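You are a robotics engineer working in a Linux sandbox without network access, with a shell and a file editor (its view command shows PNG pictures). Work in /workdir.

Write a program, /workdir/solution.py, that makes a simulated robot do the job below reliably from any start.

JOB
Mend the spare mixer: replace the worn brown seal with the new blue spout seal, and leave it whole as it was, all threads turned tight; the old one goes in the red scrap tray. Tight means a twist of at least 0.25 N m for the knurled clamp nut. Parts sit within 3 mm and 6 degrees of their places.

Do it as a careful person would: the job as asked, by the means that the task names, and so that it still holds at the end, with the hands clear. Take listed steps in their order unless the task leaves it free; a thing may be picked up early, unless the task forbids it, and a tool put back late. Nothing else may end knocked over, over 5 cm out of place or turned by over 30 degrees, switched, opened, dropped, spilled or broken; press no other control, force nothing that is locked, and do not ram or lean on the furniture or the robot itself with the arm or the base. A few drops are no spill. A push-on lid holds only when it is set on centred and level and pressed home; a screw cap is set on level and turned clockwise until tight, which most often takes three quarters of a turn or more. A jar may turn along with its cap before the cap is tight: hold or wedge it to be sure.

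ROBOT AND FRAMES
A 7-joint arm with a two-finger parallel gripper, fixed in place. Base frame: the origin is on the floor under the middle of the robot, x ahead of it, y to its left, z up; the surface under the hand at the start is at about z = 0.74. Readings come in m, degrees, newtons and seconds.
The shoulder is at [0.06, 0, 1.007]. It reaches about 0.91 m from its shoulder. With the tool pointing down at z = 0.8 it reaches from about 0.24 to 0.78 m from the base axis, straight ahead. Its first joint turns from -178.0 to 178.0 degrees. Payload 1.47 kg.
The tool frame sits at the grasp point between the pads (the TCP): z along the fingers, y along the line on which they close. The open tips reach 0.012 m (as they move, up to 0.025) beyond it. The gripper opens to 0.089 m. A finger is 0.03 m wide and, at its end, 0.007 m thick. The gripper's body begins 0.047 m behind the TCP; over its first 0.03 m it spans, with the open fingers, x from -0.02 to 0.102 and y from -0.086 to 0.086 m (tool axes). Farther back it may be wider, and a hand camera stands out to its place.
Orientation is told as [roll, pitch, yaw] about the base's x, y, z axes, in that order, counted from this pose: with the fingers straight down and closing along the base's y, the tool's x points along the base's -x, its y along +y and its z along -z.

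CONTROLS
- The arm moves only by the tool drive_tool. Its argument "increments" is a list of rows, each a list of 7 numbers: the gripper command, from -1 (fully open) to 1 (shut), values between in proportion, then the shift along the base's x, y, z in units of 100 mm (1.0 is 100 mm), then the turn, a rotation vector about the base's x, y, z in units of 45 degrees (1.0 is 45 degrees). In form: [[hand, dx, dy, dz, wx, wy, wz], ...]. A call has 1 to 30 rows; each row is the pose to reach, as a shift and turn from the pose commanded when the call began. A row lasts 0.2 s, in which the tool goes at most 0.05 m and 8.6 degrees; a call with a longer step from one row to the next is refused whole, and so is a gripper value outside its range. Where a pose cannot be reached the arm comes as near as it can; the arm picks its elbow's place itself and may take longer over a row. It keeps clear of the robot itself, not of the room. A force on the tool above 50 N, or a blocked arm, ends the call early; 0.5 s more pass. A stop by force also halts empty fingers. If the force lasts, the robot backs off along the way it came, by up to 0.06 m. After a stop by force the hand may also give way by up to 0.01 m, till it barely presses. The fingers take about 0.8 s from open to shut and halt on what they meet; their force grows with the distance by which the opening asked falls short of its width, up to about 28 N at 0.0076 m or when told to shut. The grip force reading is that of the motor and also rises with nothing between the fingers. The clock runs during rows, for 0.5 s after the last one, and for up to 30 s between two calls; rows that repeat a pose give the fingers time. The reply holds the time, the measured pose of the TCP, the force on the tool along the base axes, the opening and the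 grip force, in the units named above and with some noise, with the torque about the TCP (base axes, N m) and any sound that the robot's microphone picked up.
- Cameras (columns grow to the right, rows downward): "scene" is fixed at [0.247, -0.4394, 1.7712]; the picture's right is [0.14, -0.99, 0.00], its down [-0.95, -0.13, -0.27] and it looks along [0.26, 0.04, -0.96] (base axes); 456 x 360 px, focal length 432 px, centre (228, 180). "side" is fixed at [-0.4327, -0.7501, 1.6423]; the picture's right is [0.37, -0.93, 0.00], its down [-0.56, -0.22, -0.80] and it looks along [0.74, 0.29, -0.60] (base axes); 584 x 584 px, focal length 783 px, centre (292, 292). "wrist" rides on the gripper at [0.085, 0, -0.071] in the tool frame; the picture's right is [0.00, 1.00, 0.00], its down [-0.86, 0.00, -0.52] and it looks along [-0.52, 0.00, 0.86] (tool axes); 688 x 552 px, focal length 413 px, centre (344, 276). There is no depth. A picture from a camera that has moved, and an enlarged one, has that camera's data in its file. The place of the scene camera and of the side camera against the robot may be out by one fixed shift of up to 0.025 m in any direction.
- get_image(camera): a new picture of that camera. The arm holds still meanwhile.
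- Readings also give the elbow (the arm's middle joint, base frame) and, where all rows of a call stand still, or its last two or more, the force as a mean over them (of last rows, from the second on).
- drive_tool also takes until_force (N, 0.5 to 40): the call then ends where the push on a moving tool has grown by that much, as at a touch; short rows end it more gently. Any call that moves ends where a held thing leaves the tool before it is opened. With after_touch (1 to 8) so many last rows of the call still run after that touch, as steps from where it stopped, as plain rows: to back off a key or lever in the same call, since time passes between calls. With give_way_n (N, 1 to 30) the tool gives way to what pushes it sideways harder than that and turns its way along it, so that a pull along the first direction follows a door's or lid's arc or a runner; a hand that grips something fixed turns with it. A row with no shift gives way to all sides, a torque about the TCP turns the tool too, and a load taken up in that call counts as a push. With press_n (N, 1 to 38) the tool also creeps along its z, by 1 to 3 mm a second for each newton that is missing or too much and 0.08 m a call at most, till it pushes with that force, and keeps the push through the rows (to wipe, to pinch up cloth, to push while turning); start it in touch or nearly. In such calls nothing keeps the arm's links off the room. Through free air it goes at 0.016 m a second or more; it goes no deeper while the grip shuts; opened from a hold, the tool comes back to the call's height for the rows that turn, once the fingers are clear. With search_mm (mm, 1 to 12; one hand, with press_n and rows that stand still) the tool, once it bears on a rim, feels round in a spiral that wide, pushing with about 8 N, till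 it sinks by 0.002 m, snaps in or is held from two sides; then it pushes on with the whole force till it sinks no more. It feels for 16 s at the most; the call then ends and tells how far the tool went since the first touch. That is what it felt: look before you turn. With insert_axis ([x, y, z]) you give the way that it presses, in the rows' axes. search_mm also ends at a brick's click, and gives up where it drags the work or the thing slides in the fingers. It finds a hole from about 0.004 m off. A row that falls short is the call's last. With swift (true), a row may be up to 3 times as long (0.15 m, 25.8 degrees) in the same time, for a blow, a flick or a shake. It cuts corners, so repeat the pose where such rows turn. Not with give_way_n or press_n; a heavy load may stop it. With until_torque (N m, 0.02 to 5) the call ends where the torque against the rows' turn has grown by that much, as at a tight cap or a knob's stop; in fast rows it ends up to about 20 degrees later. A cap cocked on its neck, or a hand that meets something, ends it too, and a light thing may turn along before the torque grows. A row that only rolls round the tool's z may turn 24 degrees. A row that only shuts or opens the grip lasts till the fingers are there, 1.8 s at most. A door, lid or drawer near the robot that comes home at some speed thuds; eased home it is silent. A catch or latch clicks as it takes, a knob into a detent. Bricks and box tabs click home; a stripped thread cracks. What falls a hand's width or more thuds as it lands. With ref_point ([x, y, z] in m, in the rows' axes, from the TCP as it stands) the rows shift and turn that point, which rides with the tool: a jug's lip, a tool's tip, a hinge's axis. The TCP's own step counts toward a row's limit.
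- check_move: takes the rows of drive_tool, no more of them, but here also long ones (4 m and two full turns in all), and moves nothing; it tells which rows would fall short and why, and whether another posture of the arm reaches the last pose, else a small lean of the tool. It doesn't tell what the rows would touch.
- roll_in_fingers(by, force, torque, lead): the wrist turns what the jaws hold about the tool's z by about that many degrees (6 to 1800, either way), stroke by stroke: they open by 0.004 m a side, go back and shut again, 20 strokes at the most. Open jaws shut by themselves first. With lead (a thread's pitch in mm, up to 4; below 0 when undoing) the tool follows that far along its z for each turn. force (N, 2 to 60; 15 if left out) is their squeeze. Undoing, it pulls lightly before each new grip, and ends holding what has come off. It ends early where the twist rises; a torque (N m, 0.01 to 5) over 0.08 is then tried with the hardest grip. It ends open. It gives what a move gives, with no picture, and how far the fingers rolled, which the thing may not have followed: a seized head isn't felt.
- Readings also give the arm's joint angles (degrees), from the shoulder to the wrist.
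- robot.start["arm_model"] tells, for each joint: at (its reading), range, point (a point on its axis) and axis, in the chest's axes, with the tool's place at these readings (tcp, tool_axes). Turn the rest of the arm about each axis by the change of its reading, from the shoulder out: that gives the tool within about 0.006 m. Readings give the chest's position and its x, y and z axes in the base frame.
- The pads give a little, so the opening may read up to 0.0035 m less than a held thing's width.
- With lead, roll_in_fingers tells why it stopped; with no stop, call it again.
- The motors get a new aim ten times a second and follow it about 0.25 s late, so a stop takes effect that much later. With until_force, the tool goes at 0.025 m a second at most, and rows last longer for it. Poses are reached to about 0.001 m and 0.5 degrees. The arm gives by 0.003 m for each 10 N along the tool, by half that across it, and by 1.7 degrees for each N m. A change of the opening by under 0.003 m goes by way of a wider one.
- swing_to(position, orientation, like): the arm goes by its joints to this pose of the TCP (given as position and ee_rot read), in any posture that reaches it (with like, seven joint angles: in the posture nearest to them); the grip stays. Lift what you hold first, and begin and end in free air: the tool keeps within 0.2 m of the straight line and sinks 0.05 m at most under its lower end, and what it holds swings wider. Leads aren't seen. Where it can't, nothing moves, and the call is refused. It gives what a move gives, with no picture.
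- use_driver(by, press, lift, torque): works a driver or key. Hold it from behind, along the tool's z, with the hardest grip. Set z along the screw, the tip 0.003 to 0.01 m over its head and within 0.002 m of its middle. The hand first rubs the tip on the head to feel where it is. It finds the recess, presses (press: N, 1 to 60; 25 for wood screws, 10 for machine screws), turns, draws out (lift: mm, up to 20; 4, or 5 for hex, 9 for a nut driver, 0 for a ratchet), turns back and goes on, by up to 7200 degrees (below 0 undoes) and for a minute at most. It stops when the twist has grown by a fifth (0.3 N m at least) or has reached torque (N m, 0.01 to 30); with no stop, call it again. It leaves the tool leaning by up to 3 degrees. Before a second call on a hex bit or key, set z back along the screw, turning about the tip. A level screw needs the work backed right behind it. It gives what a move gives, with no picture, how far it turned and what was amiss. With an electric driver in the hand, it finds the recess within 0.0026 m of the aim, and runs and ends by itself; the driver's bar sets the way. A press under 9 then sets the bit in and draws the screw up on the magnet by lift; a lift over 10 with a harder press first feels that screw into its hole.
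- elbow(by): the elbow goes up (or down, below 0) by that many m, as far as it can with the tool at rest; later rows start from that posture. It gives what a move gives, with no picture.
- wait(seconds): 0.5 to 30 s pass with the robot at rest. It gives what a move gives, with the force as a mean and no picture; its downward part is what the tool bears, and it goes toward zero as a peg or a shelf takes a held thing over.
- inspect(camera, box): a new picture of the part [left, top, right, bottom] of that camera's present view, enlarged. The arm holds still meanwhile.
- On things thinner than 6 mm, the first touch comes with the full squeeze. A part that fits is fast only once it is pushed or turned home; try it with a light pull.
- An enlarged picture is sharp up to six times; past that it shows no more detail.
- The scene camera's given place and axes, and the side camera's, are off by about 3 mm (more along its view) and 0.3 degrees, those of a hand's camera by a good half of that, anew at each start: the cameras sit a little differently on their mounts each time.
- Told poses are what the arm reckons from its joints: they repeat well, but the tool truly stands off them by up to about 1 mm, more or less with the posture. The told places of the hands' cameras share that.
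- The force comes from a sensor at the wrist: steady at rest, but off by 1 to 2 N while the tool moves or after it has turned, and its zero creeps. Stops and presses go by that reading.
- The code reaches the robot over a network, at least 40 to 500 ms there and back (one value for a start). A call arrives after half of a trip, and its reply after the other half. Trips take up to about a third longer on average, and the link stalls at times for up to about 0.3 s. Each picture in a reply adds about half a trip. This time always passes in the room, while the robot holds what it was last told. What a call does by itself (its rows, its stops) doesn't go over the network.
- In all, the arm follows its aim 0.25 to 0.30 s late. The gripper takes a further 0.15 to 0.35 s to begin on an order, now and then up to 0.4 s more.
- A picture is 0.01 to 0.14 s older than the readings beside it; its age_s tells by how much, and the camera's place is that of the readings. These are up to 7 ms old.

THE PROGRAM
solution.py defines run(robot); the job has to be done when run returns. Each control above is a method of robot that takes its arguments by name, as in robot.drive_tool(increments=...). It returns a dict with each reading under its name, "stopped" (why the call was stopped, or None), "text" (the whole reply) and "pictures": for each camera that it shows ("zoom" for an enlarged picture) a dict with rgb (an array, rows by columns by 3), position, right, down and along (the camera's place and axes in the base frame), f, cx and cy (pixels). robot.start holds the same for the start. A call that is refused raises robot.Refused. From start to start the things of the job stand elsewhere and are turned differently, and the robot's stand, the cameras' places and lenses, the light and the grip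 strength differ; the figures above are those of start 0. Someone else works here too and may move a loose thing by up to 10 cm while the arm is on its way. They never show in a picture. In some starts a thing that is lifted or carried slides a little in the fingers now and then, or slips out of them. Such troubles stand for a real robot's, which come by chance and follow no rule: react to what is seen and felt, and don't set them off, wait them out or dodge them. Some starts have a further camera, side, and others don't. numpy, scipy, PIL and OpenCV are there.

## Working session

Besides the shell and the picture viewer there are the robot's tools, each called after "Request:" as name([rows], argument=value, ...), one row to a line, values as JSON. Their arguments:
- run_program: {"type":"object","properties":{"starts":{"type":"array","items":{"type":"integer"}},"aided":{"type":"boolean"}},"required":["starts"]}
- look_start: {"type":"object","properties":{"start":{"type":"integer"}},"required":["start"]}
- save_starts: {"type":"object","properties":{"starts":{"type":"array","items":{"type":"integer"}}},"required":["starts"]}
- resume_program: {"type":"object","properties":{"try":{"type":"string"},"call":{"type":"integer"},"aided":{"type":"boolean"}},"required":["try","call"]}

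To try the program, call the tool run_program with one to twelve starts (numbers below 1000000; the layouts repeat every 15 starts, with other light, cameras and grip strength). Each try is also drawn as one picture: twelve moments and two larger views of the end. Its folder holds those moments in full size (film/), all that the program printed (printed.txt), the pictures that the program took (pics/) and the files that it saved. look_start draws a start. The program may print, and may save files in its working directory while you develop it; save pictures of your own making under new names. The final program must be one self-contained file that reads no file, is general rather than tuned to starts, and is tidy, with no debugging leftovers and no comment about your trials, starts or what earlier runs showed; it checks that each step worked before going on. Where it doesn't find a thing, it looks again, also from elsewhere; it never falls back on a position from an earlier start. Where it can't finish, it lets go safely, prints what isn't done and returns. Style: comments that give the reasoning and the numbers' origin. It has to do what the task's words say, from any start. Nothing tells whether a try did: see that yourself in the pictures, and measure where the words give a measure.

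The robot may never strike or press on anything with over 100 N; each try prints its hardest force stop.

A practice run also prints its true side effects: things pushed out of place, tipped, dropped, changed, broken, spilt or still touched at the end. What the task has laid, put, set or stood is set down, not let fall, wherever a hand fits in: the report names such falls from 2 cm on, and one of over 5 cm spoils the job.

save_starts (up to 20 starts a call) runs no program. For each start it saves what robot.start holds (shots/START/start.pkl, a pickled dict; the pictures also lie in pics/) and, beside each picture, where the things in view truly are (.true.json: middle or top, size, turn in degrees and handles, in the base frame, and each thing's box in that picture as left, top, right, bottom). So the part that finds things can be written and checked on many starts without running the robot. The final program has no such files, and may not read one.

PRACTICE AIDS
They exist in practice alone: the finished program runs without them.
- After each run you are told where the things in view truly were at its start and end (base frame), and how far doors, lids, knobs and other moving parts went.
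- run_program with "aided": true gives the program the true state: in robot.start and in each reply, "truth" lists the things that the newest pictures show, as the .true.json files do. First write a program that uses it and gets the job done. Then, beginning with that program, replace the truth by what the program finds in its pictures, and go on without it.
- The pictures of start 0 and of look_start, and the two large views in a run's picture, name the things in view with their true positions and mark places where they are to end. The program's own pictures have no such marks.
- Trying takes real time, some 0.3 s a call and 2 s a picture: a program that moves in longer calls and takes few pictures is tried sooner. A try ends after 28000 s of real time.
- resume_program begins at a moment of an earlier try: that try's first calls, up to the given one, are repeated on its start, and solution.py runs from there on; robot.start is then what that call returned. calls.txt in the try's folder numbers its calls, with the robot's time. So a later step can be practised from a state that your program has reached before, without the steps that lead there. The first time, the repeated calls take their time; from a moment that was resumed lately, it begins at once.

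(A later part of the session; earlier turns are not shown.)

```bash
cd /workdir && ls && wc -l src/*.py && cat src/10_arm.py src/20_shapes.py
```

```text
a.txt
base.py
ctx.sh
ed.py
fake.py
ik.py
inh.sh
lg.sh
mk.sh
mont.py
pics
runs
shots
solution.py
src
src_v1
src_v2
st.py
start0
summ.py
t_bare.py
t_bias.py
t_cal.py
t_ch.py
t_fall.py
t_far.py
t_hand.py
t_lever.py
t_mix.py
t_onmix.py
t_plan.py
t_sp.py
t_tab.py
t_tune.py
u.py
v.py
  259 src/10_arm.py
  137 src/20_shapes.py
  187 src/30_vision.py
  134 src/35_things.py
  280 src/40_look.py
  171 src/50_hands.py
  290 src/60_job.py
   57 src/collect.py
   69 src/collect2.py
   35 src/dev.py
   46 src/devrun.py
   30 src/drops.py
   33 src/fumble.py
   12 src/t1.py
 1740 total
import contextlib
import copy
import itertools

import cv2
import numpy as np
from scipy import ndimage
from scipy.spatial import cKDTree
from scipy.spatial.distance import cdist
from scipy.spatial.transform import Rotation

UP = np.array([0.0, 0.0, 1.0])
OPEN = 0.089                                       # the gripper's widest opening


class Trouble(Exception):
    """A step did not work; the text says how."""


class OutOfReach(Trouble):
    """The arm cannot get there from its present posture."""


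# ---------------------------------------------------------------- geometry

def wrap(degrees):
    return (degrees + 180.0) % 360.0 - 180.0


def bearing(v):
    return float(np.degrees(np.arctan2(v[1], v[0])))


def toward(degrees):
    return np.array([np.cos(np.radians(degrees)), np.sin(np.radians(degrees)), 0.0])


def outward(p):
    """Bearing of a point from the shoulder."""
    return bearing([p[0] - 0.06, p[1]])


def stretch(p):
    """Level distance of points from the shoulder."""
    return np.hypot(p[..., 0] - 0.06, p[..., 1])


def apart(p, q):
    """Level distance between points."""
    return np.hypot(p[..., 0] - q[0], p[..., 1] - q[1])


def at_height(p, z):
    return np.array([p[0], p[1], z])


def frame(origin=(0, 0, 0), yaw=0.0, pitch=0.0, roll=0.0):
    """A placement, as a 4 x 4 matrix."""
    place = np.eye(4)
    place[:3, :3] = Rotation.from_euler("xyz", [roll, pitch, yaw], degrees=True).as_matrix()
    place[:3, 3] = origin
    return place


def carried(place, points):
    return np.asarray(points) @ place[:3, :3].T + place[:3, 3]


def local(place, points):
    return (np.asarray(points) - place[:3, 3]) @ place[:3, :3]


def tilt(place):
    return float(np.degrees(np.arccos(np.clip(place[2, 2], -1, 1))))


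def righting(up):
    """The shortest turn that makes a direction point straight up."""
    turn = np.eye(4)
    axis = np.cross(up, UP)
    turn[:3, :3] = Rotation.from_rotvec(axis / np.sinc(np.arccos(np.clip(up[2], -0.999, 1)) / np.pi)).as_matrix()
    return turn


def pose(p, heading, lean=0.0, roll=0.0):
    """A tool pose, [x, y, z, roll, pitch, yaw]: the camera lies toward `heading`, and the fingers lean that way."""
    return np.array([p[0], p[1], p[2], roll, lean, heading + 180.0])


def turn_of(q):
    return Rotation.from_euler("xyz", q[3:], degrees=True)


def angle_between(a, b):
    return float(np.degrees((turn_of(a) * turn_of(b).inv()).magnitude()))


def tool_frame(q):
    return frame(q[:3], q[5], q[4], q[3]) @ frame(pitch=180)


def pose_of(tool):
    turn = Rotation.from_matrix((tool @ frame(pitch=180))[:3, :3])
    return np.concatenate([tool[:3, 3], turn.as_euler("xyz", degrees=True)])


def shifted(q, d):
    return np.concatenate([q[:3] + d, q[3:]])


def raised_to(q, z):
    return shifted(q, UP * (z - q[2]))


def upright(q):
    return np.array([*q[:3], 0.0, 0.0, q[5]])


def swivel(q):
    """How far the camera is turned from the outward side; the last joint turns by about as much."""
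    return wrap(q[5] - 180.0 - outward(q))


def unwound(q):
    """The last joint is mid-range with the camera outward; yaws counted from there never cross its stop."""
    return np.array([*q[:5], outward(q) + 180.0 + swivel(q)])


def between(a, b, step=0.035):
    """The poses that lead from a to b, `step` metres and 7.5 degrees apart at most (a row may turn 8.6)."""
    a, b = unwound(a), unwound(b)
    n = int(max(np.linalg.norm((b - a)[:3]) / step, np.abs((b - a)[3:]).sum() / 7.5)) + 1
    return [a + (b - a) * (i + 1) / n for i in range(n)]


def way_out(q):
    """The steepest direction in which the open fingers slide off what is between them."""
    across = tool_frame(q)[:3, 1]
    way = UP - across * across[2]
    return way / way[2]


def strain(q):
    """How awkward a pose is. The last joint should keep off its stop, and a leaning hand should point outward,
    which keeps the wrist over the clear side of the bench."""
    fingers, out = tool_frame(q)[:2, 2], toward(outward(q))[:2]
    sideways = fingers - out * max(fingers @ out, 0)
    return max(abs(swivel(q)) - 140, 0) / 10 + 3 * sideways @ sideways


def tip(gap):
    """How far the fingertips reach beyond the TCP at this opening (the linkage swings them forward)."""
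    return float(np.interp(gap, [0.0, 0.02, 0.04, 0.05, 0.06, 0.07, OPEN],
                           [0.025, 0.0253, 0.024, 0.0228, 0.021, 0.0187, 0.012]))


# ---------------------------------------------------------------- the arm

class Arm:
    """Drives the tool and keeps track of the commanded pose, from which every row counts."""

    def __init__(self, robot):
        self.robot = robot
        self.hand = -1.0
        self.note(robot.start)
        self.aim = self.at.copy()

    def note(self, reply):
        self.reply = reply
        self.at = np.array([*reply["position"], *reply["ee_rot"]], float)
        self.force = np.array(reply.get("mean force", reply["force"]), float)
        self.moment, self.gap = np.array(reply["moment"], float), reply["finger_gap"]

    def rows(self, poses):
        back = turn_of(self.aim).inv()
        return np.array([[self.hand, *((q - self.aim)[:3] / 0.1), *((turn_of(q) * back).as_rotvec(degrees=True) / 45)]
                         for q in poses]).tolist()

    def drive(self, poses, **stops):
        """Through these poses, a row each; True if a call was stopped."""
        for i in range(0, len(poses), 30):
            start, batch = self.aim, poses[i:i + 30]
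            self.note(self.robot.drive_tool(increments=self.rows(batch), **stops))
            self.aim = batch[-1].copy()
            if "out of reach" in self.reply["text"]:
                self.aim = self.at.copy()
                raise OutOfReach("a pose was out of reach")
            if self.reply["stopped"]:
                way = (self.aim - start)[:3]
                if "row's line" in self.reply["text"] and way @ way > 0:
                    self.aim[:3] = start[:3] + way * ((self.at - start)[:3] @ way) / (way @ way)
                else:
                    self.aim = self.at.copy()
                if "left the tool" in self.reply["text"]:
                    raise Trouble("it slipped out of the fingers")
                return True
        return False

    def move(self, *goals, step=0.035, rest=0):
        """Straight legs through free air, which have to arrive; `rest` more rows let the arm come to rest."""
        poses = [q for a, b in zip((self.aim, *goals), goals) for q in between(a, b, step)]
        if self.drive(poses + poses[-1:] * rest):
            raise Trouble(f"a move was stopped ({self.reply['stopped']})")
        if np.linalg.norm((self.at - self.aim)[:3]) > 0.008 or angle_between(self.at, self.aim) > 5:
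            self.aim = self.at.copy()
            raise OutOfReach("the arm did not arrive")

    def reaches(self, *goals):
        poses = [q for a, b in zip((self.aim, *goals), goals) for q in between(a, b)[::-6][::-1]]
        return "would fall short" not in self.robot.check_move(increments=self.rows(poses))["text"]

    def feel(self, way, force, step=0.003):
        """Creep along `way` till the push has grown by `force`; True at a touch. The stop comes about a row late."""
        return self.drive(between(self.aim, shifted(self.aim, way), step), until_force=force)

    def load(self):
        """Force and torque at rest; a single torque reading scatters by 0.03 N m, so four are taken."""
        readings = []
        for _ in range(4):
            self.drive([self.aim])
            readings.append([self.force, self.moment])
        return np.mean(readings, 0)

    def spin(self, by, step, rise=0.0, **stops):
        """Turn about the upright tool's own axis, anticlockwise from above; True if stopped."""
        shares = np.linspace(0, 1, int(abs(by) / step) + 2)[1:]
        return self.drive([pose_of(tool_frame(self.aim) @ frame(-UP * rise * s, -by * s)) for s in shares], **stops)

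    def ease(self):
        """Gripping something fixed, move the aim toward its middle; the arm gives by 0.15 mm for each newton."""
        across = tool_frame(self.aim)[:3, 1]
        self.drive([shifted(self.aim, 0.6 * across * (((self.at - self.aim)[:3] + 0.00015 * self.force) @ across))])

    def roll(self, **how):
        """Roll what the fingers hold, stroke by stroke; gives the reason for the stop, if any."""
        self.note(self.robot.roll_in_fingers(**how))
        self.aim = self.at.copy()
        self.set_gap(self.gap)
        return self.reply["stopped"] or ""

    def set_gap(self, gap):
        """The opening for the rows to come."""
        self.hand = float(np.clip(1.0 - 2.0 * gap / OPEN, -1.0, 1.0))

    def grip(self, gap):
        self.set_gap(gap)
        self.drive([self.aim] * 3)

    def tangled(self):
        """Has the forearm rolled over, or the elbow swung far out, although the hand hangs about upright?"""
        joints = self.reply["joint angles"]
        return angle_between(self.at, upright(self.at)) < 35 and (abs(joints[4]) > 100 or abs(joints[2]) > 80)

    def swing(self, goal):
        """Go by the joints into the plain posture: elbow up, in the vertical plane through the goal."""
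        like = [outward(goal), 20.0, 0.0, 90.0, 0.0, 70.0 - goal[4], -swivel(goal)]
        self.note(self.robot.swing_to(position=goal[:3].tolist(), orientation=wrap(goal[3:]).tolist(),
                                      like=[float(x) for x in like]))
        self.aim = goal.copy()


# ---------------------------------------------------------------- shapes

def along_line(a, b, spacing):
    """Points on a straight edge, each with the edge's direction."""
    length = np.linalg.norm(b - a)
    n = int(length / spacing)
    return np.hstack([a + np.outer((np.arange(n) + 0.5) / max(n, 1), b - a), np.tile((b - a) / length, (n, 1))])


def box_corners(low, high):
    return np.array(list(itertools.product(*zip(low, high))))


class Lathe:
    """A solid of revolution. `section` is its outline, (r, z) in mm, anticlockwise; `sharp` lists the corners
    that show as an edge from any side; the others show only where they are its skyline."""

    def __init__(self, section, sharp=(), place=frame()):
        self.section, self.sharp, self.place = np.array(section) / 1000.0, sharp, place

    def contains(self, points):
        p = local(self.place, points)
        r, z = np.hypot(p[..., 0], p[..., 1]), p[..., 2]
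        inside = np.zeros(r.shape, bool)
        for (r0, z0), (r1, z1) in zip(self.section, np.roll(self.section, -1, 0)):
            if z0 != z1:
                inside ^= ((z0 > z) != (z1 > z)) & (r < r0 + (z - z0) * (r1 - r0) / (z1 - z0))
        return inside

    def corners(self):
        return np.array([toward(angle) * r + UP * z for r, z in self.section for angle in range(0, 360, 15)])

    def edges(self, eye):
        eye, found = local(self.place, eye), []
        sides = np.roll(self.section, -1, 0) - self.section
        for i, (r, z) in enumerate(self.section):
            angle = np.linspace(0, 2 * np.pi, int(2 * np.pi * r / 0.002), endpoint=False)
            c, s = np.cos(angle), np.sin(angle)
            faces = [dz * (eye[0] * c + eye[1] * s - r) > dr * (eye[2] - z) for dr, dz in (sides[i - 1], sides[i])]
            shows = faces[0] | faces[1] if i in self.sharp else faces[0] ^ faces[1]
            found.append(np.stack([r * c, r * s, 0 * c + z, -s, c, 0 * c], 1)[shows])
            dr, dz = sides[i]
            reach, need = dz * np.hypot(eye[0], eye[1]), dz * r + dr * (eye[2] - z)
            if abs(need) < reach:                  # the sight grazes this cone along two lines
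                for sign in (-1, 1):
                    out = toward(bearing(eye) + sign * np.degrees(np.arccos(need / reach)))
                    found.append(along_line(out * r + UP * z, out * (r + dr) + UP * (z + dz), 0.002))
        return np.vstack(found)


class Slab:
    """A box that hangs from its top face; sizes in mm. The edges of the broad face toward the eye show, and from
    the side those of both."""

    def __init__(self, length, width, depth, place, spacing=0.003):
        self.half, self.place, self.spacing = np.array([length, width, depth]) / 2000.0, place, spacing

    def contains(self, points):
        return (np.abs(local(self.place, points) + UP * self.half[2]) < self.half).all(-1)

    def corners(self):
        return box_corners(-self.half, self.half) - UP * self.half[2]

    def edges(self, eye):
        eye = local(self.place, eye)
        faces = [self.half * np.array([[1, 1, z], [-1, 1, z], [-1, -1, z], [1, -1, z]])
                 for z, out in ((0, 1), (-2, -1)) if out * eye[2] > -0.4 * np.linalg.norm(eye)]
        return np.vstack([along_line(face[i - 1], face[i], self.spacing) for face in faces for i in range(4)])


def band(outer, height):
    """A ring that fits over the post; its bore is chamfered."""
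    return Lathe([(21.65, 0), (outer, 0), (outer, height), (21.65, height), (20.7, height - 1), (20.7, 1)],
                 (0, 1, 2, 3))


def rounded(r, z):
    """The end of a section that closes in a half ball."""
    return [(r * np.cos(a), z + r * np.sin(a)) for a in np.radians([0, 30, 60, 90])]


def placed(shape, place):
    """A shape, which is a list of solids, moved to a place."""
    solids = [copy.copy(solid) for solid in shape]
    for solid in solids:
        solid.place = place @ solid.place
    return solids


def inside(shape, points):
    return np.any([np.zeros(points.shape[:-1], bool)] + [solid.contains(points) for solid in shape], 0)


def hidden(shape, points, eye):
    """Which points the shape hides from the eye."""
    sight = (eye - points) / np.linalg.norm(eye - points, axis=1, keepdims=True)
    return inside(shape, points[:, None] + sight[:, None] * np.geomspace(0.0007, 0.14, 46)[:, None]).any(1)


def outline(shape, place, eye):
    """The points on a shape's edges that show from `eye`, and the edges' directions there."""
    shape = placed(shape, place)
    edges = [(solid.place, solid.edges(eye)) for solid in shape]
    points = np.vstack([carried(own, e[:, :3]) for own, e in edges])
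    ways = np.vstack([e[:, 3:] @ own[:3, :3].T for own, e in edges])
    shows = ~hidden(shape, points, eye)
    return points[shows], ways[shows]


def filling(shape, spacing):
    """A grid of points inside the shape."""
    grid = np.mgrid[-0.06:0.17:spacing, -0.06:0.061:spacing, 0.001:0.17:spacing].reshape(3, -1).T
    return grid[inside(shape, grid)]


# Sizes as measured on the mixer. Origin: on the axis at the part's foot; x runs toward the spout.
SEAL = [band(25.1, 6)]
RING = [band(24.5, 5.1)]
NUT = [Lathe([(20.5, 0), (23.4, 0), (24.2, 0.8), (24.3, 22.55), (23.3, 23.55), (9.9, 23.55), (9.4, 23.05), (9.4, 12),
              (20.5, 12)], (0, 1, 4, 5))]
DOME = [Lathe([(25, 0), (27.4, 0), (27.4, 16.9), (25.35, 21.5), (15.4, 22.8), (10.5, 24.5), (10.5, 18), (25, 18)],
              (0, 5))]
HANDLE = [Lathe([(0, 0), (19, 0), (20, 1), (20, 18.8), (18.45, 20.8), (9, 23), (0, 23)], (1, 3)),
          Slab(69.4, 15.7, 5, frame([0.051, 0, 0.0267], pitch=-11.7)),
          Slab(9.4, 9.4, 0.2, frame(), 0.0008),    # the socket below and the two dots above tell which way up it is
          *[Lathe([(0, 0), (2.5, 0), (2.5, 0.2), (0, 0.2)], (2,), frame([0.0042, y, 0.024])) for y in (-0.004, 0.004)]]
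SPOUT = [band(24.5, 41),
         Lathe([(0, 0), (10.5, 0), *rounded(9.8, 117)], (), frame([0.024, 0, 0.0187], pitch=74.8)),
         Lathe([(0, 0), (12, 0), (12, 9.3), (10, 9.3), *rounded(10, 25)], (1, 2), frame([0.154, 0, 0.0224], pitch=-23))]
TRAY = [Slab(110, 110, 22, frame(UP * 0.022))]
PLATE = [Slab(120, 100, 35, frame(UP * 0.035))]
POST = [Lathe([(14.15, 70), (20.2, 70), (20.2, 132.2), (19.6, 132.9), (18.6, 134), (14.15, 134)], (3, 4, 5))]
BODY = [Lathe([(0, 35), (24.5, 35), (24.5, 70), (0, 70)])]
CARTRIDGE = [Lathe([(0, 120), (12.5, 120), (12.5, 141.6), (8.5, 141.6), (8.5, 151), (7.5, 152), (0, 152)], (2, 3, 5)),
             Slab(9, 9, 16, frame(UP * 0.168), 0.0006)]
```

```bash
cd /workdir && cat src/30_vision.py src/35_things.py
```

```text
# ---------------------------------------------------------------- fitting shapes to pictures

def sample(image, uv):
    uv = uv.astype(np.float32)
    return cv2.remap(image, uv[..., 0], uv[..., 1], cv2.INTER_LINEAR)


class View:
    """A picture of the hand camera, with the tool's placement and opening at that moment.
    `mount` is the camera's offset from its told place, in the tool's axes."""

    def __init__(self, picture, tool, gap, mount, shrink=1):
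        self.rgb = cv2.resize(np.float32(picture["rgb"]), None, fx=1 / shrink, fy=1 / shrink,
                              interpolation=cv2.INTER_AREA)
        self.tool, self.gap = tool, gap
        self.eye = np.array(picture["position"]) + tool[:3, :3] @ mount
        self.axes = np.array([picture["right"], picture["down"], picture["along"]])
        self.f, self.centre = picture["f"] / shrink, np.array([picture["cx"], picture["cy"]]) / shrink - 0.5
        # The square root evens out the grain and lifts the contrast between dark colours.
        tone = cv2.GaussianBlur(np.sqrt(self.rgb + 4.0), (0, 0), 0.8)
        self.slopes = [cv2.Sobel(tone, cv2.CV_32F, *d, scale=1 / 8) for d in ((1, 0), (0, 1))]
        self.contrast = cv2.medianBlur(np.linalg.norm(cv2.GaussianBlur(np.dstack(self.slopes), (0, 0), 1.0), axis=2), 3)
        self.rough = View(picture, tool, gap, mount, 2 * shrink) if self.f > 650 else None

    def pixels(self, points):
        p = (points - self.eye) @ self.axes.T
        return self.centre + self.f * p[..., :2] / np.maximum(p[..., 2:], 1e-3)

    def shows(self, points):
        """Which points lie in the picture and not behind a finger."""
        uv = self.pixels(points)
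        shows = ((uv > 2) & (uv < np.array(self.rgb.shape[1::-1]) - 3)).all(-1)
        eye, p = local(self.tool, self.eye), local(self.tool, points)
        for x in (-0.016, -0.008, 0.0, 0.008, 0.016):          # slices through the fingers, which are 30 mm wide
            share = (eye[0] - x) / np.maximum(eye[0] - p[..., 0], 1e-6)
            out = np.abs(eye[1] + share * (p[..., 1] - eye[1])) - self.gap / 2
            back = tip(self.gap) + 0.002 - (eye[2] + share * (p[..., 2] - eye[2]))
            shows &= ~((share < 1) & (back > 0) & (out > -0.001) & (out < np.maximum(0.013, 1.5 * back - 0.035)))
        return shows

    def colour(self, points):
        """The median colour at those of the points that show."""
        points = points[self.shows(points)]
        return np.median(sample(self.rgb, self.pixels(points)[None])[0], 0) + 1 if len(points) else np.ones(3)

    def busy(self, points):
        """Which of a grid of points have an edge on them; the bare bench and soft shadows stay under 0.2."""
        return sample(self.contrast, self.pixels(points)) > 0.22

    def without(self, mask):
        """The same view, with no edges where the mask is set."""
        view = copy.copy(self)
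        view.slopes = [s * ~mask[..., None] for s in self.slopes]
        return view

    def covered_by(self, points):
        """The pixels within 3 mm of any of the points."""
        mask = np.zeros(self.contrast.shape, np.uint8)
        for (u, v), far in zip(np.rint(self.pixels(points)), np.linalg.norm(points - self.eye, axis=1)):
            cv2.circle(mask, (int(u), int(v)), int(0.003 * self.f / far + 1), 1, -1)
        return mask > 0

    def same_as(self, earlier):
        """The pixels whose edges are also in an earlier view from the same pose."""
        rays = np.array([[1, 1, 2], [-1, 1, 2], [-1, -1, 2], [1, -1, 2]]) @ self.axes / 4
        warp = cv2.getPerspectiveTransform(*(np.float32(v.pixels(self.eye + rays)) for v in (earlier, self)))
        old = cv2.warpPerspective(cv2.dilate(earlier.contrast, np.ones((5, 5))), warp, self.contrast.shape[::-1])
        return (old > 0.15) & (self.contrast < 1.6 * old)


def edges_across(view, uv, normals, reach):
    """For every pixel on the line across each outline point: where on that line the nearest edge of the right
    direction lies, and how clear it is (0 to 1)."""
    t = np.arange(-reach, reach + 1.0)
    gx, gy = (sample(g, uv[:, None] + normals[:, None] * t[:, None]) for g in view.slopes)
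    nx, ny = normals[:, :1, None], normals[:, 1:, None]
    across, lengthwise = np.linalg.norm(gx * nx + gy * ny, axis=2), np.linalg.norm(gy * nx - gx * ny, axis=2)
    before, after = np.roll(across, 1, 1), np.roll(across, -1, 1)
    clear = across ** 2 / (across ** 2 + 0.15 ** 2) * np.exp(-(2.5 * lengthwise / (across + 1e-6)) ** 2)
    peak = (across > before) & (across >= after) & (clear > 0.15)
    peak[:, [0, -1]] = False
    where = t + 0.5 * (after - before) / np.maximum(2 * across - before - after, 1e-6)
    nearest = ndimage.distance_transform_edt(~peak, (1e4, 1), return_distances=False, return_indices=True)[1]
    return np.take_along_axis(where * peak, nearest, 1), np.take_along_axis(clear * peak, nearest, 1)


def shares(uv):
    """How much each outline point counts: less where they crowd in the picture, as on a circle seen edge-on."""
    share = 1 / np.exp(-cdist(uv, uv, "sqeuclidean") / 8).sum(1)
    return share / share.sum()


def freedom(shift, turn, axes=frame()):
    """How far a thing may be off: mm along and degrees about the given axes, as columns of small moves."""
    spread = np.concatenate([np.array(shift) / 1000.0, np.radians(turn)])
    return (np.kron(np.eye(2), axes[:3, :3]) * spread)[:, spread > 0]


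def nudged(place, move):
    place = place.copy()
    place[:3, :3] = Rotation.from_rotvec(move[3:]).as_matrix() @ place[:3, :3]
    place[:3, 3] += move[:3]
    return place


def snap(view, shape, place, free, starts, drawn, cover=()):
    """From each start (in units of `free`), pull the outline onto the picture's edges by robust least squares.
    `drawn` is how far `place` is from the guess already. Gives the moves and their scores, best first."""
    points, ways = outline(shape, place, view.eye)
    shows = view.shows(points) & ~hidden(cover, points, view.eye)
    if shows.sum() < max(0.4 * len(points), 20):
        return starts[:1], np.zeros(1)
    points, ways = points[shows], ways[shows]
    uv = view.pixels(points)
    normals = (view.pixels(points + 1e-4 * ways) - uv)[:, ::-1] * [1, -1]
    normals /= np.linalg.norm(normals, axis=1, keepdims=True)
    rates = np.stack([((view.pixels(points + 0.01 * (m[:3] + np.cross(m[3:], points - place[:3, 3]))) - uv)
                       * normals).sum(1) / 0.01 for m in free.T], 1)
    reach = int(min(np.abs(starts @ rates.T).max(), 120)) + 8
    where, clear = edges_across(view, uv, normals, reach)
    rows, moves, n = np.arange(len(uv)), starts.copy(), free.shape[1]
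    squares = (rates[:, :, None] * rates[:, None, :]).reshape(len(uv), -1)
    for blur in (6.0, 4.0, 3.0, 2.0, 1.5, 1.2, 1.0, 1.0, 1.0)[4 * (len(starts) == 1):]:
        t = moves @ rates.T
        at = np.clip(np.rint(t).astype(int) + reach, 0, 2 * reach)
        miss = where[rows, at] - t
        weight = clear[rows, at] * np.exp(-0.5 * (miss / blur) ** 2)
        normal = (weight @ squares).reshape(-1, n, n) + 8.0 * np.eye(n)       # the guess pulls like 8 points
        moves += np.linalg.solve(normal, ((weight * miss) @ rates - 8.0 * (moves + drawn))[..., None])[..., 0]
    scores = weight @ shares(uv) - 0.002 * ((moves + drawn) ** 2).sum(1)
    order = np.argsort(-scores)
    return moves[order], scores[order]


def fit(view, shape, guess, free, tries=200, cover=()):
    """The placement near `guess` whose outline lies best on the picture's edges, and its score: about the share of
    the outline that does. `cover` is what may hide it. An enlarged picture is first fitted at the plain size."""
    n = free.shape[1]
    starts = np.random.default_rng(0).normal(size=(tries, n)) * np.linspace(0, 1.2, tries)[:, None] ** 0.5
    if view.rough:
        place, score = fit(view.rough, shape, guess, free, tries, cover)
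        moves, _ = snap(view, shape, place, free, 0.15 * starts[:40], np.zeros(n), cover)
        return nudged(place, free @ moves[0]), score
    moves, _ = snap(view, shape, guess, free, starts, np.zeros(n), cover)
    best = (guess, 0.0)
    for _ in range(tries // 50):                   # the rates hold only near the guess: redo the best few in place
        move = moves[0]
        moves = moves[np.linalg.norm(moves - move, axis=1) > 0.4]
        for share, count in ((0.5, 40), (0.2, 15), (0.0, 1)):
            more, scores = snap(view, shape, nudged(guess, free @ move), free, starts[:count] * share, move, cover)
            move = move + more[0]
        if scores[0] > best[1]:
            best = (nudged(guess, free @ move), float(scores[0]))
        if not len(moves):
            break
    return best


def best_of(fits):
    return max(fits, key=lambda found: found[1], default=(None, 0.0))


def hunt(view, shape, rest, centre, half, turns, keep):
    """The `keep` likeliest placements of a shape that lies as `rest` does, within `half` of `centre` and turned by
    any of `turns`. A 4 mm grid of them is scored by how well the picture's edges run along the outline."""
    gx, gy = view.slopes
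    xx, yy, xy = (cv2.GaussianBlur(m.sum(2), (0, 0), 2.0) for m in (gx * gx, gy * gy, gx * gy))
    grain = np.dstack([xx - yy, 2 * xy]) / (xx + yy + 0.02)[..., None]
    line = np.arange(-half, half + 0.001, 0.004)
    grid = np.stack([*np.meshgrid(line, line), np.zeros((len(line),) * 2)], -1).reshape(-1, 3)
    scores, places = [], [frame(at_height(centre, 0), turn) @ rest for turn in turns]
    for place in places:
        points, ways = outline(shape, place, view.eye)
        evenly = np.searchsorted(np.cumsum(shares(view.pixels(points))), np.linspace(0.01, 0.99, 60))
        points, ways = points[evenly], ways[evenly]
        way = view.pixels(points + 1e-4 * ways) - view.pixels(points)
        angle = np.float32(2 * np.arctan2(way[:, 0], -way[:, 1]))
        x, y, z = np.float32(view.axes @ grid.T)[..., None] + np.float32(view.axes @ (points - view.eye).T)[:, None]
        z = np.maximum(z, 1e-3) / np.float32(view.f)
        seen = cv2.remap(grain, x / z + float(view.centre[0]), y / z + float(view.centre[1]), cv2.INTER_NEAREST)
        scores.append((seen[..., 0] @ np.cos(angle) + seen[..., 1] @ np.sin(angle)) / len(points))
    scores = np.reshape(scores, (len(places), len(line), len(line)))
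    scores[scores < ndimage.maximum_filter(scores, (3, 5, 5))] = -1
    peaks = [divmod(i, len(grid)) for i in np.argsort(-scores, None)[:keep]]
    return [frame(grid[j]) @ places[i] for i, j in peaks]


# ---------------------------------------------------------------- the things

TABLE = 0.74
STEM_TOP, POST_TOP = 0.168, 0.134                  # heights on the mixer count from the table
PITCH, THREAD_TURNS = 0.0015, 4                    # the nut's thread
TWIST = 0.45                                       # N m: well over the 0.25 asked, under the 0.6 where the pads slip
SQUEEZE = 0.009                                    # gives the full grip, yet empty fingers stay off the loose stem
PLAY = 0.016                                       # the fingers come and go this much wider than the part
SEEN = 0.36                                        # a fit's score is over 0.4 on the thing, under 0.3 beside it

# Colours: ranges of red/green and blue/green, with the grey bench as white.
GREY = ((0.75, 1.2), (0.85, 1.35))
BRASS = ((1.1, 1.6), (0.0, 0.6))
BROWN = ((1.2, 1.7), (0.6, 0.92))
BLUE = ((0.0, 0.72), (1.55, 9.0))
RED = ((1.5, 9.0), (0.8, 1.2))


def hand_boxes(gap):
    """One side of the hand as boxes in the tool's frame: finger, knuckle, body with camera, wrist."""
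    return [([-0.015, gap / 2, -0.017], [0.015, gap / 2 + 0.009, tip(gap)]),
            ([-0.018, gap / 2, -0.047], [0.018, gap / 2 + 0.042, -0.017]),
            ([-0.025, 0.0, -0.077], [0.102, 0.086, -0.047]),
            ([-0.060, 0.0, -0.250], [0.102, 0.086, -0.077])]


def hand_corners(gap):
    """The corners of each of those boxes, on both sides."""
    corners = np.array([box_corners(*box) for box in hand_boxes(gap)])
    return np.hstack([corners, corners * [1, -1, 1]])


def hand_room(tool, gap, points):
    """The least distance from the points to the hand."""
    p = local(tool, points)
    p[:, 1] = np.abs(p[:, 1])
    return min(np.linalg.norm(np.maximum(np.maximum(low - p, p - high), 0), axis=1).min(initial=1.0)
               for low, high in hand_boxes(gap))


class Thing:
    """Something to be found on the bench. `turns` are the turns about the vertical that look different."""

    def __init__(self, name, shape, colour, turns=(0,), spacing=0.003):
        self.name, self.shape, self.colour, self.turns = name, shape, colour, turns
        self.body = filling(shape, spacing)
        self.hull = np.vstack([carried(solid.place, solid.corners()) for solid in shape])
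        self.round = len(turns) == 1
        self.rests = [frame()]                     # the ways it lies when all is well
        self.place = None                          # where it was last seen or put
        self.mounted = False                       # it is on its seat
        self.lost_at = None                        # where it left the fingers, as long as it may lie any way up

    def points(self, place=None):
        return carried(self.place if place is None else place, self.body)

    def middle(self, place=None):
        return self.points(place).mean(0)

    def floor(self, place):
        return carried(place, self.hull)[:, 2].min()

    def alike(self, a, b):
        """Are these two placements the same within 4 mm and 8 degrees?"""
        return np.linalg.norm((a - b)[:3, 3]) < 0.004 and a[:3, 2] @ b[:3, 2] > 0.99

    def lying(self, pitch=0.0, roll=0.0, floor=0.0):
        """Its placement when it lies tipped like that on a floor."""
        turn = frame(pitch=pitch, roll=roll)
        return frame(UP * (floor - self.floor(turn))) @ turn


class Part(Thing):
    """A part of the mixer. Its foot sits at the height `seat` and begins to fit closely at `entry`.
    `hold` is the tool's pose, in the part's frame, that puts it on, and `width` the opening then.
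    `falls` are the (pitch, roll) in which it can come to rest; the first is the right way up."""

    def __init__(self, name, shape, colour, seat, entry, width, hold, falls, turns=(0,), waist=None):
        super().__init__(name, shape, colour, turns)
        self.seat, self.entry, self.width, self.hold, self.lean = seat, entry, width, tool_frame(hold), hold[4]
        self.height = shape[0].section[:, 1].max()
        self.waist = frame(UP * min(self.height / 2, 0.008)) if waist is None else waist
        self.rests = [self.lying(*falls[0])]
        self.falls = [self.lying(*fall) for fall in falls]

    def holds(self):
        """The plain holds: those with which it goes on the mixer."""
        return [frame(yaw=turn) @ self.hold for turn in (range(0, 360, 15) if self.round else [0])]

    def odd_holds(self):
        """Pinches across its round `waist` from all sides, with the middle or either edge of the pads."""
        bite = min(self.height / 2, 0.008)
        return [self.waist @ frame(yaw=turn, pitch=pitch) @ frame([x, 0, bite - tip(self.width)])
                for turn in range(0, 360, 15) for pitch in range(0, 360, 15) for x in (0, -0.009, 0.009)]

    def landing(self, in_hand, most=55):
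        """The tool's placement, over a floor at z = 0 and leaning by `most` degrees at most, that sets the part down
        most nearly the right way up, and by how many degrees it misses. A millimetre of fall counts as two."""
        exact = frame(-(self.rests[0] @ np.linalg.inv(in_hand))[:3, 3]) @ self.rests[0] @ np.linalg.inv(in_hand)
        lean, way = np.radians(np.mgrid[0:56:5, 0:360:10].reshape(2, -1))
        ups = np.vstack([exact[2, :3], np.c_[np.sin(lean) * np.cos(way), np.sin(lean) * np.sin(way), -np.cos(lean)]])
        own = (carried(in_hand, self.hull) @ ups.T).min(0)
        hand = (hand_corners(self.width + PLAY) @ ups.T).min(1)
        low = np.minimum(own, hand[0])
        fall = own - low + np.maximum(ups @ (in_hand @ self.waist)[:3, 3] - own - 0.032, 0)
        miss = np.degrees(np.arccos(np.clip(ups @ ups[0], -1, 1))) + 2000 * fall
        miss += 1000 * ((hand[1:].min(0) < low + 0.006) | (ups[:, 2] > -np.cos(np.radians(most + 1))))
        best = np.argmin(miss)
        return frame(-UP * low[best]) @ righting(exact[:3, :3] @ ups[best]) @ exact, miss[best]


def by_corner(z):
    """The hold on a seal. Its seat is deeper under the stem's top than the fingers are long, so the hand leans by
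    45 degrees and pinches it with the pads' lower corners, which end `z` over its foot."""
    leaning = pose([0, 0, z], 180, 45)
    return shifted(leaning, -tool_frame(leaning)[:3, :3] @ [-0.015, 0, tip(0.05)])


def mixer_parts():
    """From the top down, and last the new seal. The fingertips end just over the part below."""
    cup = [(0, 0), (90, 0), (180, 0), (25, 0), (155, 0)]
    hoop = [(0, 0), (20, 0), (40, 0), (60, 0), (90, 0)]        # it may lean on something or stand on edge
    return [Part("handle", HANDLE, GREY, 0.154, STEM_TOP, 0.040, pose([0, 0, 0.027], 180),
                 [(0, 0), (8, 90), (8, -90), (-6, 180)], range(0, 360, 6)),
            Part("dome cover", DOME, GREY, 0.128, 0.1455, 0.055, pose([0, 0, 0.025], 180), cup),
            Part("clamp nut", NUT, BRASS, 0.122, POST_TOP, 0.048, pose([0, 0, 0.027], 180), cup),
            Part("slide ring", RING, GREY, 0.117, POST_TOP, 0.049, pose([0, 0, 0.0238], 180), hoop),
            # Held by its hub the spout swings down, so it is held by the tube. It lies on hub and nozzle.
            Part("spout", SPOUT, GREY, 0.076, POST_TOP, 0.021, pose([0.048, 0, 0.039], 180),
                 [(10, 0), (5, 90), (5, -90), (-7.5, 180)], range(0, 360, 4), frame([0.052, 0, 0.0266], pitch=74.3)),
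            Part("brown seal", SEAL, BROWN, 0.070, POST_TOP, 0.050, by_corner(-0.0005), hoop),
            Part("blue seal", SEAL, BLUE, 0.070, POST_TOP, 0.050, by_corner(-0.003), hoop)]
```

```bash
cd /workdir && cat src/40_look.py
```

```text
# ---------------------------------------------------------------- moving about and finding things

class Lookout:
    """Knows the things on the bench, moves the hand among them and finds them with the hand camera."""

    def __init__(self, robot):
        self.robot, self.arm = robot, Arm(robot)
        self.parts = mixer_parts()
        self.handle, self.dome, self.nut, self.ring, self.spout, self.old, self.new = self.parts
        self.new.rests.append(self.new.lying(floor=0.016))     # on the rails of the parts board
        self.tray = Thing("scrap tray", TRAY, RED, range(0, 90, 6))
        self.tray.body = self.tray.body[(np.abs(self.tray.body).max(1) > 0.05) | (self.tray.body[:, 2] < 0.003)]
        self.mixer = Thing("mixer", PLATE + BODY + POST + CARTRIDGE, GREY, spacing=0.004)
        self.held, self.in_hand = None, None       # the part in the fingers, and its placement in the tool's frame
        self.mount = np.zeros(3)                   # the camera's offset from its told place
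        self.first = View(robot.start["pictures"]["wrist"], tool_frame(self.arm.at), OPEN, self.mount)
        self.white = None                          # the bench's colour in this light
        self.overviews = []                        # views of the bench before anything was moved
        self.heading = None                        # the side on which the camera rides at the mixer

    def around(self, *but):
        """Points in everything whose place is known."""
        things = [t for t in (self.mixer, self.tray, *self.parts) if t.place is not None and t not in but]
        return np.vstack([t.points() for t in things] + [np.zeros((1, 3))])

    def built(self, but=None):
        """The shape of the mixer with the parts that are on it now."""
        things = [self.mixer] + [p for p in self.parts if p.mounted and p is not but]
        return [solid for thing in things for solid in placed(thing.shape, thing.place)]

    def on_axis(self, height):
        return self.mixer.place @ frame(UP * height)

    def on_bench(self, along, front):
        """Spots by how far they lie from the mixer along its spout and toward the robot's side."""
        near = np.sign(local(self.mixer.place, [0, 0, 0])[1])
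        return carried(self.mixer.place, np.stack([along, near * front, 0 * along], -1))

    def route(self, goal):
        """Up, across and down, no higher than it takes to pass over everything. A hand that leans outward is about
        in line with the forearm, and to swivel it there would roll the wrist over: it swivels upright."""
        arm, points = self.arm, self.around(self.held)
        load = carried(self.in_hand, self.held.body[::5]) if self.held else hand_corners(arm.gap)[0]
        tree = cKDTree(points)

        def passes(q):
            tool = tool_frame(q)
            below = carried(tool, load)            # nothing loose on the bench is 0.07 m tall
            return (below[:, 2].min() > TABLE + 0.07 and hand_room(tool, arm.gap, points) > 0.012
                    and tree.query(below, distance_upper_bound=0.012)[0].min() > 0.012)

        for z in np.arange(min(arm.aim[2], goal[2], 1.0), 1.04, 0.015):
            a, b = (raised_to(q, max(q[2], z)) for q in (arm.aim, goal))
            way = [a, b] if abs(swivel(a) - swivel(b)) + abs(a[3] - b[3]) < 20 else [a, upright(a), upright(b), b]
            if all(passes(q) for leg in zip(way, way[1:]) for q in between(*leg, 0.02)):
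                break
        return [*way, goal]

    def untangle(self):
        """High over the bench there is room to get the arm back into its plain posture."""
        arm = self.arm
        with contextlib.suppress(OutOfReach):
            arm.move(raised_to(arm.aim, max(arm.aim[2], TABLE + 0.32)))
        arm.swing(pose([0.06, 0, TABLE + 0.36] + 0.45 * toward(outward(arm.at)), outward(arm.at)))

    def go(self, goal):
        if self.arm.tangled():
            self.untangle()
        self.arm.move(*self.route(goal), rest=2)

    def look(self, point=None, half=0.0):
        """A picture of the hand camera; given a point in its view, an enlarged one of what lies within `half`."""
        tool = tool_frame(self.arm.at)
        if point is not None:                      # the camera rides on the tool, so the first view tells the pixels
            point = carried(self.first.tool, local(tool, point))
            uv, r = self.first.pixels(point), self.first.f * half / np.linalg.norm(point - self.first.eye)
            box = np.clip([uv - r, uv + r], 0, self.first.rgb.shape[1::-1])
            if np.ptp(box, axis=0).min() > r:
                reply = self.robot.inspect(camera="wrist", box=[int(x) for x in box.ravel()])
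                return View(reply["pictures"]["zoom"], tool, self.arm.gap, self.mount)
        return View(self.robot.get_image(camera="wrist")["pictures"]["wrist"], tool, self.arm.gap, self.mount)

    def kept_clear(self, q):
        """The pose, raised till the open hand is well clear of everything."""
        while hand_room(tool_frame(q), OPEN, self.around(self.held)) < 0.035:
            q = shifted(q, UP * 0.01)
        return q

    def vantage(self, spot, height):
        """The pose from which the camera, which is tipped by 31 degrees, looks down on a spot from that height.
        It stays where the arm reaches easily, and looks on from there."""
        back = stretch(spot) - np.clip(stretch(spot), 0.38, 0.70)
        q = pose(at_height(spot - back * toward(outward(spot)), TABLE + height), outward(spot),
                 31 + np.degrees(np.arctan2(back, height)))
        return self.kept_clear(shifted(q, -tool_frame(q)[:3, :3] @ local(self.first.tool, self.first.eye)))

    def go_to_look(self, q):
        if not self.held:
            self.arm.set_gap(OPEN)
        self.go(q)

    def look_down(self, spot, height):
        self.go_to_look(self.vantage(spot, height))
        return self.look()

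    def over_mixer(self, height, turn=0.0, along=0.0):
        self.go_to_look(pose(carried(self.mixer.place, [along, 0, height]), self.heading + turn))

    def find_mixer(self):
        """Look along the bench, first where the scene camera is aimed."""
        whole = self.mixer.shape + [s for p in self.parts[:5] for s in placed(p.shape, frame(UP * p.seat))]
        scene = self.robot.start["pictures"]["scene"]
        eye, along = np.array(scene["position"]), np.array(scene["along"])
        ahead = outward(eye + along * (TABLE - eye[2]) / along[2])
        for i, (side, reach) in enumerate([(0, 0.62), (0, 0.74), (30, 0.62), (-30, 0.62), (60, 0.62), (-60, 0.62)]):
            spot = [0.06, 0, TABLE] + reach * toward(ahead + side)
            if i == 0:
                self.arm.swing(self.vantage(spot, 0.47))
            view = self.look_down(spot, 0.47)
            guesses = hunt(view, whole, frame(UP * TABLE), spot, 0.22, range(0, 360, 6), 6)
            place, score = best_of(fit(view, whole, g, freedom([3, 3, 0], [0, 0, 3]), 60) for g in guesses)
            if score > 0.3 and self.survey_mixer(place):
                self.white, self.overviews = np.median(view.rgb.reshape(-1, 3), 0), [view]
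                for thing in (self.new, self.tray):
                    thing.place, _ = best_of(self.search(view, thing, place[:3, 3], 0.33))
                return
        raise Trouble("the mixer was not found")

    def set_mixer(self, place):
        self.mixer.place = place
        self.heading = bearing(place[:, 0]) + 180.0            # away from the spout
        for part in self.parts:
            if part.mounted:
                part.place = self.on_axis(part.seat)

    def survey_mixer(self, guess):
        """Look closely from two opposite sides. The camera's own offset turns with the hand and the mixer does not,
        which tells the two apart."""
        for part in self.parts[:6]:
            part.mounted = True
        self.set_mixer(guess)
        top = HANDLE + placed(DOME, frame(UP * (self.dome.seat - self.handle.seat)))
        fits = []
        for turn in (180, 0):
            self.over_mixer(0.22, turn)
            view = self.look()
            place, score = fit(view, top, self.handle.place, freedom([3, 3, 2], [0, 0, 1]))
            if score < SEEN:
                return False
            fits.append(place[:3, 3])
        middle = at_height(np.mean(fits, 0), TABLE + self.handle.seat)
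        self.mount = self.mount + view.tool[:3, :3].T @ (middle - at_height(fits[1], np.mean(fits, 0)[2]))
        plate, _ = fit(view, PLATE, guess, freedom([3, 3, 2], [0, 0, 1]))
        self.set_mixer(frame(at_height(middle, TABLE), bearing(plate[:, 0])))
        return True

    def looks_right(self, view, thing, place):
        points = thing.points(place)[::3]
        r, g, b = view.colour(points[~hidden(self.built(thing), points, view.eye)]) / self.white
        return all(low < x < high for x, (low, high) in zip((r / g, b / g), thing.colour))

    def plausible(self, view, thing, place):
        points = thing.points(place)[::5]
        return (points[:, 2].min() > TABLE - 0.012 and inside(self.built(thing), points).mean() < 0.25
                and self.looks_right(view, thing, place))

    def unexplained(self, view, thing):
        """Parts look alike, so those that are still where they were put are taken out of the view."""
        for other in self.parts:
            if other not in (thing, self.held) and other.place is not None and not other.mounted:
                points = other.points()[view.shows(other.points())]
                if len(points) and (len(points) < 0.7 * len(other.body)
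                                    or fit(view, other.shape, other.place, freedom([3, 3, 1], [0, 0, 2]))[1] > SEEN):
                    view = view.without(view.covered_by(points))
        return view

    def search(self, view, thing, spot, half, rests=None, least=SEEN):
        """The placements and scores, best first, in which this view may show the thing within `half` of the spot.
        What has fallen may lie any way up, askew, and on the board or the mixer's plate."""
        view, ways, free = self.unexplained(view, thing), thing.rests, freedom([2.5, 2.5, 2], [0, 0, 3])
        if thing.lost_at is not None:
            ways = thing.falls + [frame(UP * z) @ thing.falls[0] for z in (0.016, 0.035)]
            free = freedom([3, 3, 4], [6, 6, 3])
        fits = []
        for rest in rests or [frame(-at_height(thing.middle(way), 0)) @ way for way in ways]:
            turns = range(0, 360, 15) if thing.round and 1 < tilt(rest) < 179 else thing.turns
            guesses = hunt(view, thing.shape, frame(UP * TABLE) @ rest, spot, half, turns, 40)
            guesses = itertools.islice((g for g in guesses if self.looks_right(view, thing, g)), 4)
            fits += [fit(view, thing.shape, g, free, 100, self.built(thing)) for g in guesses]
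        distinct = []
        for place, score in sorted(fits, key=lambda f: -f[1]):
            again = any(thing.alike(place, other) for other, _ in distinct)
            if score > least and not again and self.plausible(view, thing, place):
                distinct.append((place, score))
        return distinct

    def look_aslant(self, part, fits, heading):
        """From above, a part may look the same either way up, and a tilt hardly shows: a second view settles it.
        Gives the best placement, and its score over both views."""
        middle = part.middle(fits[0][0])
        self.go_to_look(self.kept_clear(pose(middle + UP * 0.09, heading)))
        view = self.look(middle, 0.02 + np.ptp(part.hull[:, 0]) / 2)
        refits = []
        for guess, first in [f for f in fits if apart(part.middle(f[0]), middle) < 0.03][:12]:
            place, score = fit(view, part.shape, guess, freedom([2, 2, 3], [7, 7, 2]), cover=self.built(part))
            if score > SEEN and self.plausible(view, part, place):
                refits.append((place, (first + 2 * score) / 3))
        return best_of(refits)

    def seek_on_mixer(self, part):
        """Has the part fallen back over the stem? On the post it hangs level; above that it may lie askew."""
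        rests = [frame(UP * z) for z in np.arange(part.seat, part.entry + 0.004, 0.007)]
        rests += [frame(UP * z, pitch=pitch) for z in np.arange(part.entry - 0.006, STEM_TOP + 0.008, 0.01)
                  for pitch in (0, 18, 36)]
        self.over_mixer(0.24, 180)
        view = self.look()
        fits = self.search(view, part, self.mixer.place[:3, 3], 0.012, rests)
        return (*(self.look_aslant(part, fits, self.heading) if fits else (None, 0.0)), view)

    def seek_closely(self, thing, spot, half):
        view = self.look_down(spot, 0.23)
        fits = self.search(view, thing, spot, half)
        if fits and thing.lost_at is not None:
            beside = bearing(spot - self.mixer.place[:3, 3]) - outward(spot)       # the mixer must not hide it
            return (*self.look_aslant(thing, fits, outward(spot) + np.clip(wrap(beside), -120, 120)), view)
        return (*best_of(fits), view)

    def seek_from_afar(self, thing, view):
        """Close looks at whatever in a wide view is a little like the thing."""
        tried = []
        for place, _ in self.search(view, thing, view.eye, 0.32, least=0.24):
            if len(tried) < 3 and all(apart(thing.middle(place), other) > 0.03 for other in tried):
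                tried.append(thing.middle(place))
                with contextlib.suppress(OutOfReach):
                    yield self.seek_closely(thing, tried[-1], 0.05)

    def seek_nearby(self, thing):
        """Look where the thing was, then repeat the overviews. In these a grey part, which has no colour to tell it
        by, stands out as what is new."""
        if thing.lost_at is None and thing.place is not None:
            yield self.seek_closely(thing, thing.middle(), 0.02)
        if thing.lost_at is not None and apart(thing.lost_at, self.mixer.place[:3, 3]) < 0.15:
            yield self.seek_on_mixer(thing)
        for earlier in self.overviews:
            self.go_to_look(pose_of(earlier.tool))
            view = self.look()
            yield from self.seek_from_afar(thing, view.without(view.same_as(earlier) & (thing.colour is GREY)))

    def seek_farther(self, thing):
        for u, v in [(-0.2, -0.02), (0.2, -0.02), (-0.3, 0.2), (0.35, 0.2), (0.0, -0.12)]:
            with contextlib.suppress(OutOfReach):
                yield from self.seek_from_afar(thing, self.look_down(self.on_bench(u, v), 0.44))

    def find(self, thing):
        """Set the thing's place, and give a close view of it. A doubtful sighting counts if none is better."""
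        for seek in (self.seek_nearby, self.seek_farther):
            found = []
            for place, score, view in seek(thing):
                found += [(place, score, view)] * (place is not None)
                if score > (0.5 if thing.lost_at is None else 0.58):
                    break
            if found:
                place, _, view = best_of(found)
                thing.place = frame(UP * max(TABLE - thing.floor(place), 0)) @ place
                return view
        raise Trouble(f"the {thing.name} was not found")

    def look_in_hand(self):
        """Measure how the held part sits; it may have slid and tipped between the pads. Gives the view, or None
        if that does not show it."""
        part = self.held
        guess = tool_frame(self.arm.at) @ self.in_hand
        view = self.look(carried(guess, UP * part.height / 2), 0.042)
        place, score = fit(view, part.shape, guess, freedom([3, 1, 5], [2, 8, 2 * (not part.round)], view.tool), 300)
        if score < SEEN:
            return None
        self.in_hand = np.linalg.inv(view.tool) @ place
        return view
```

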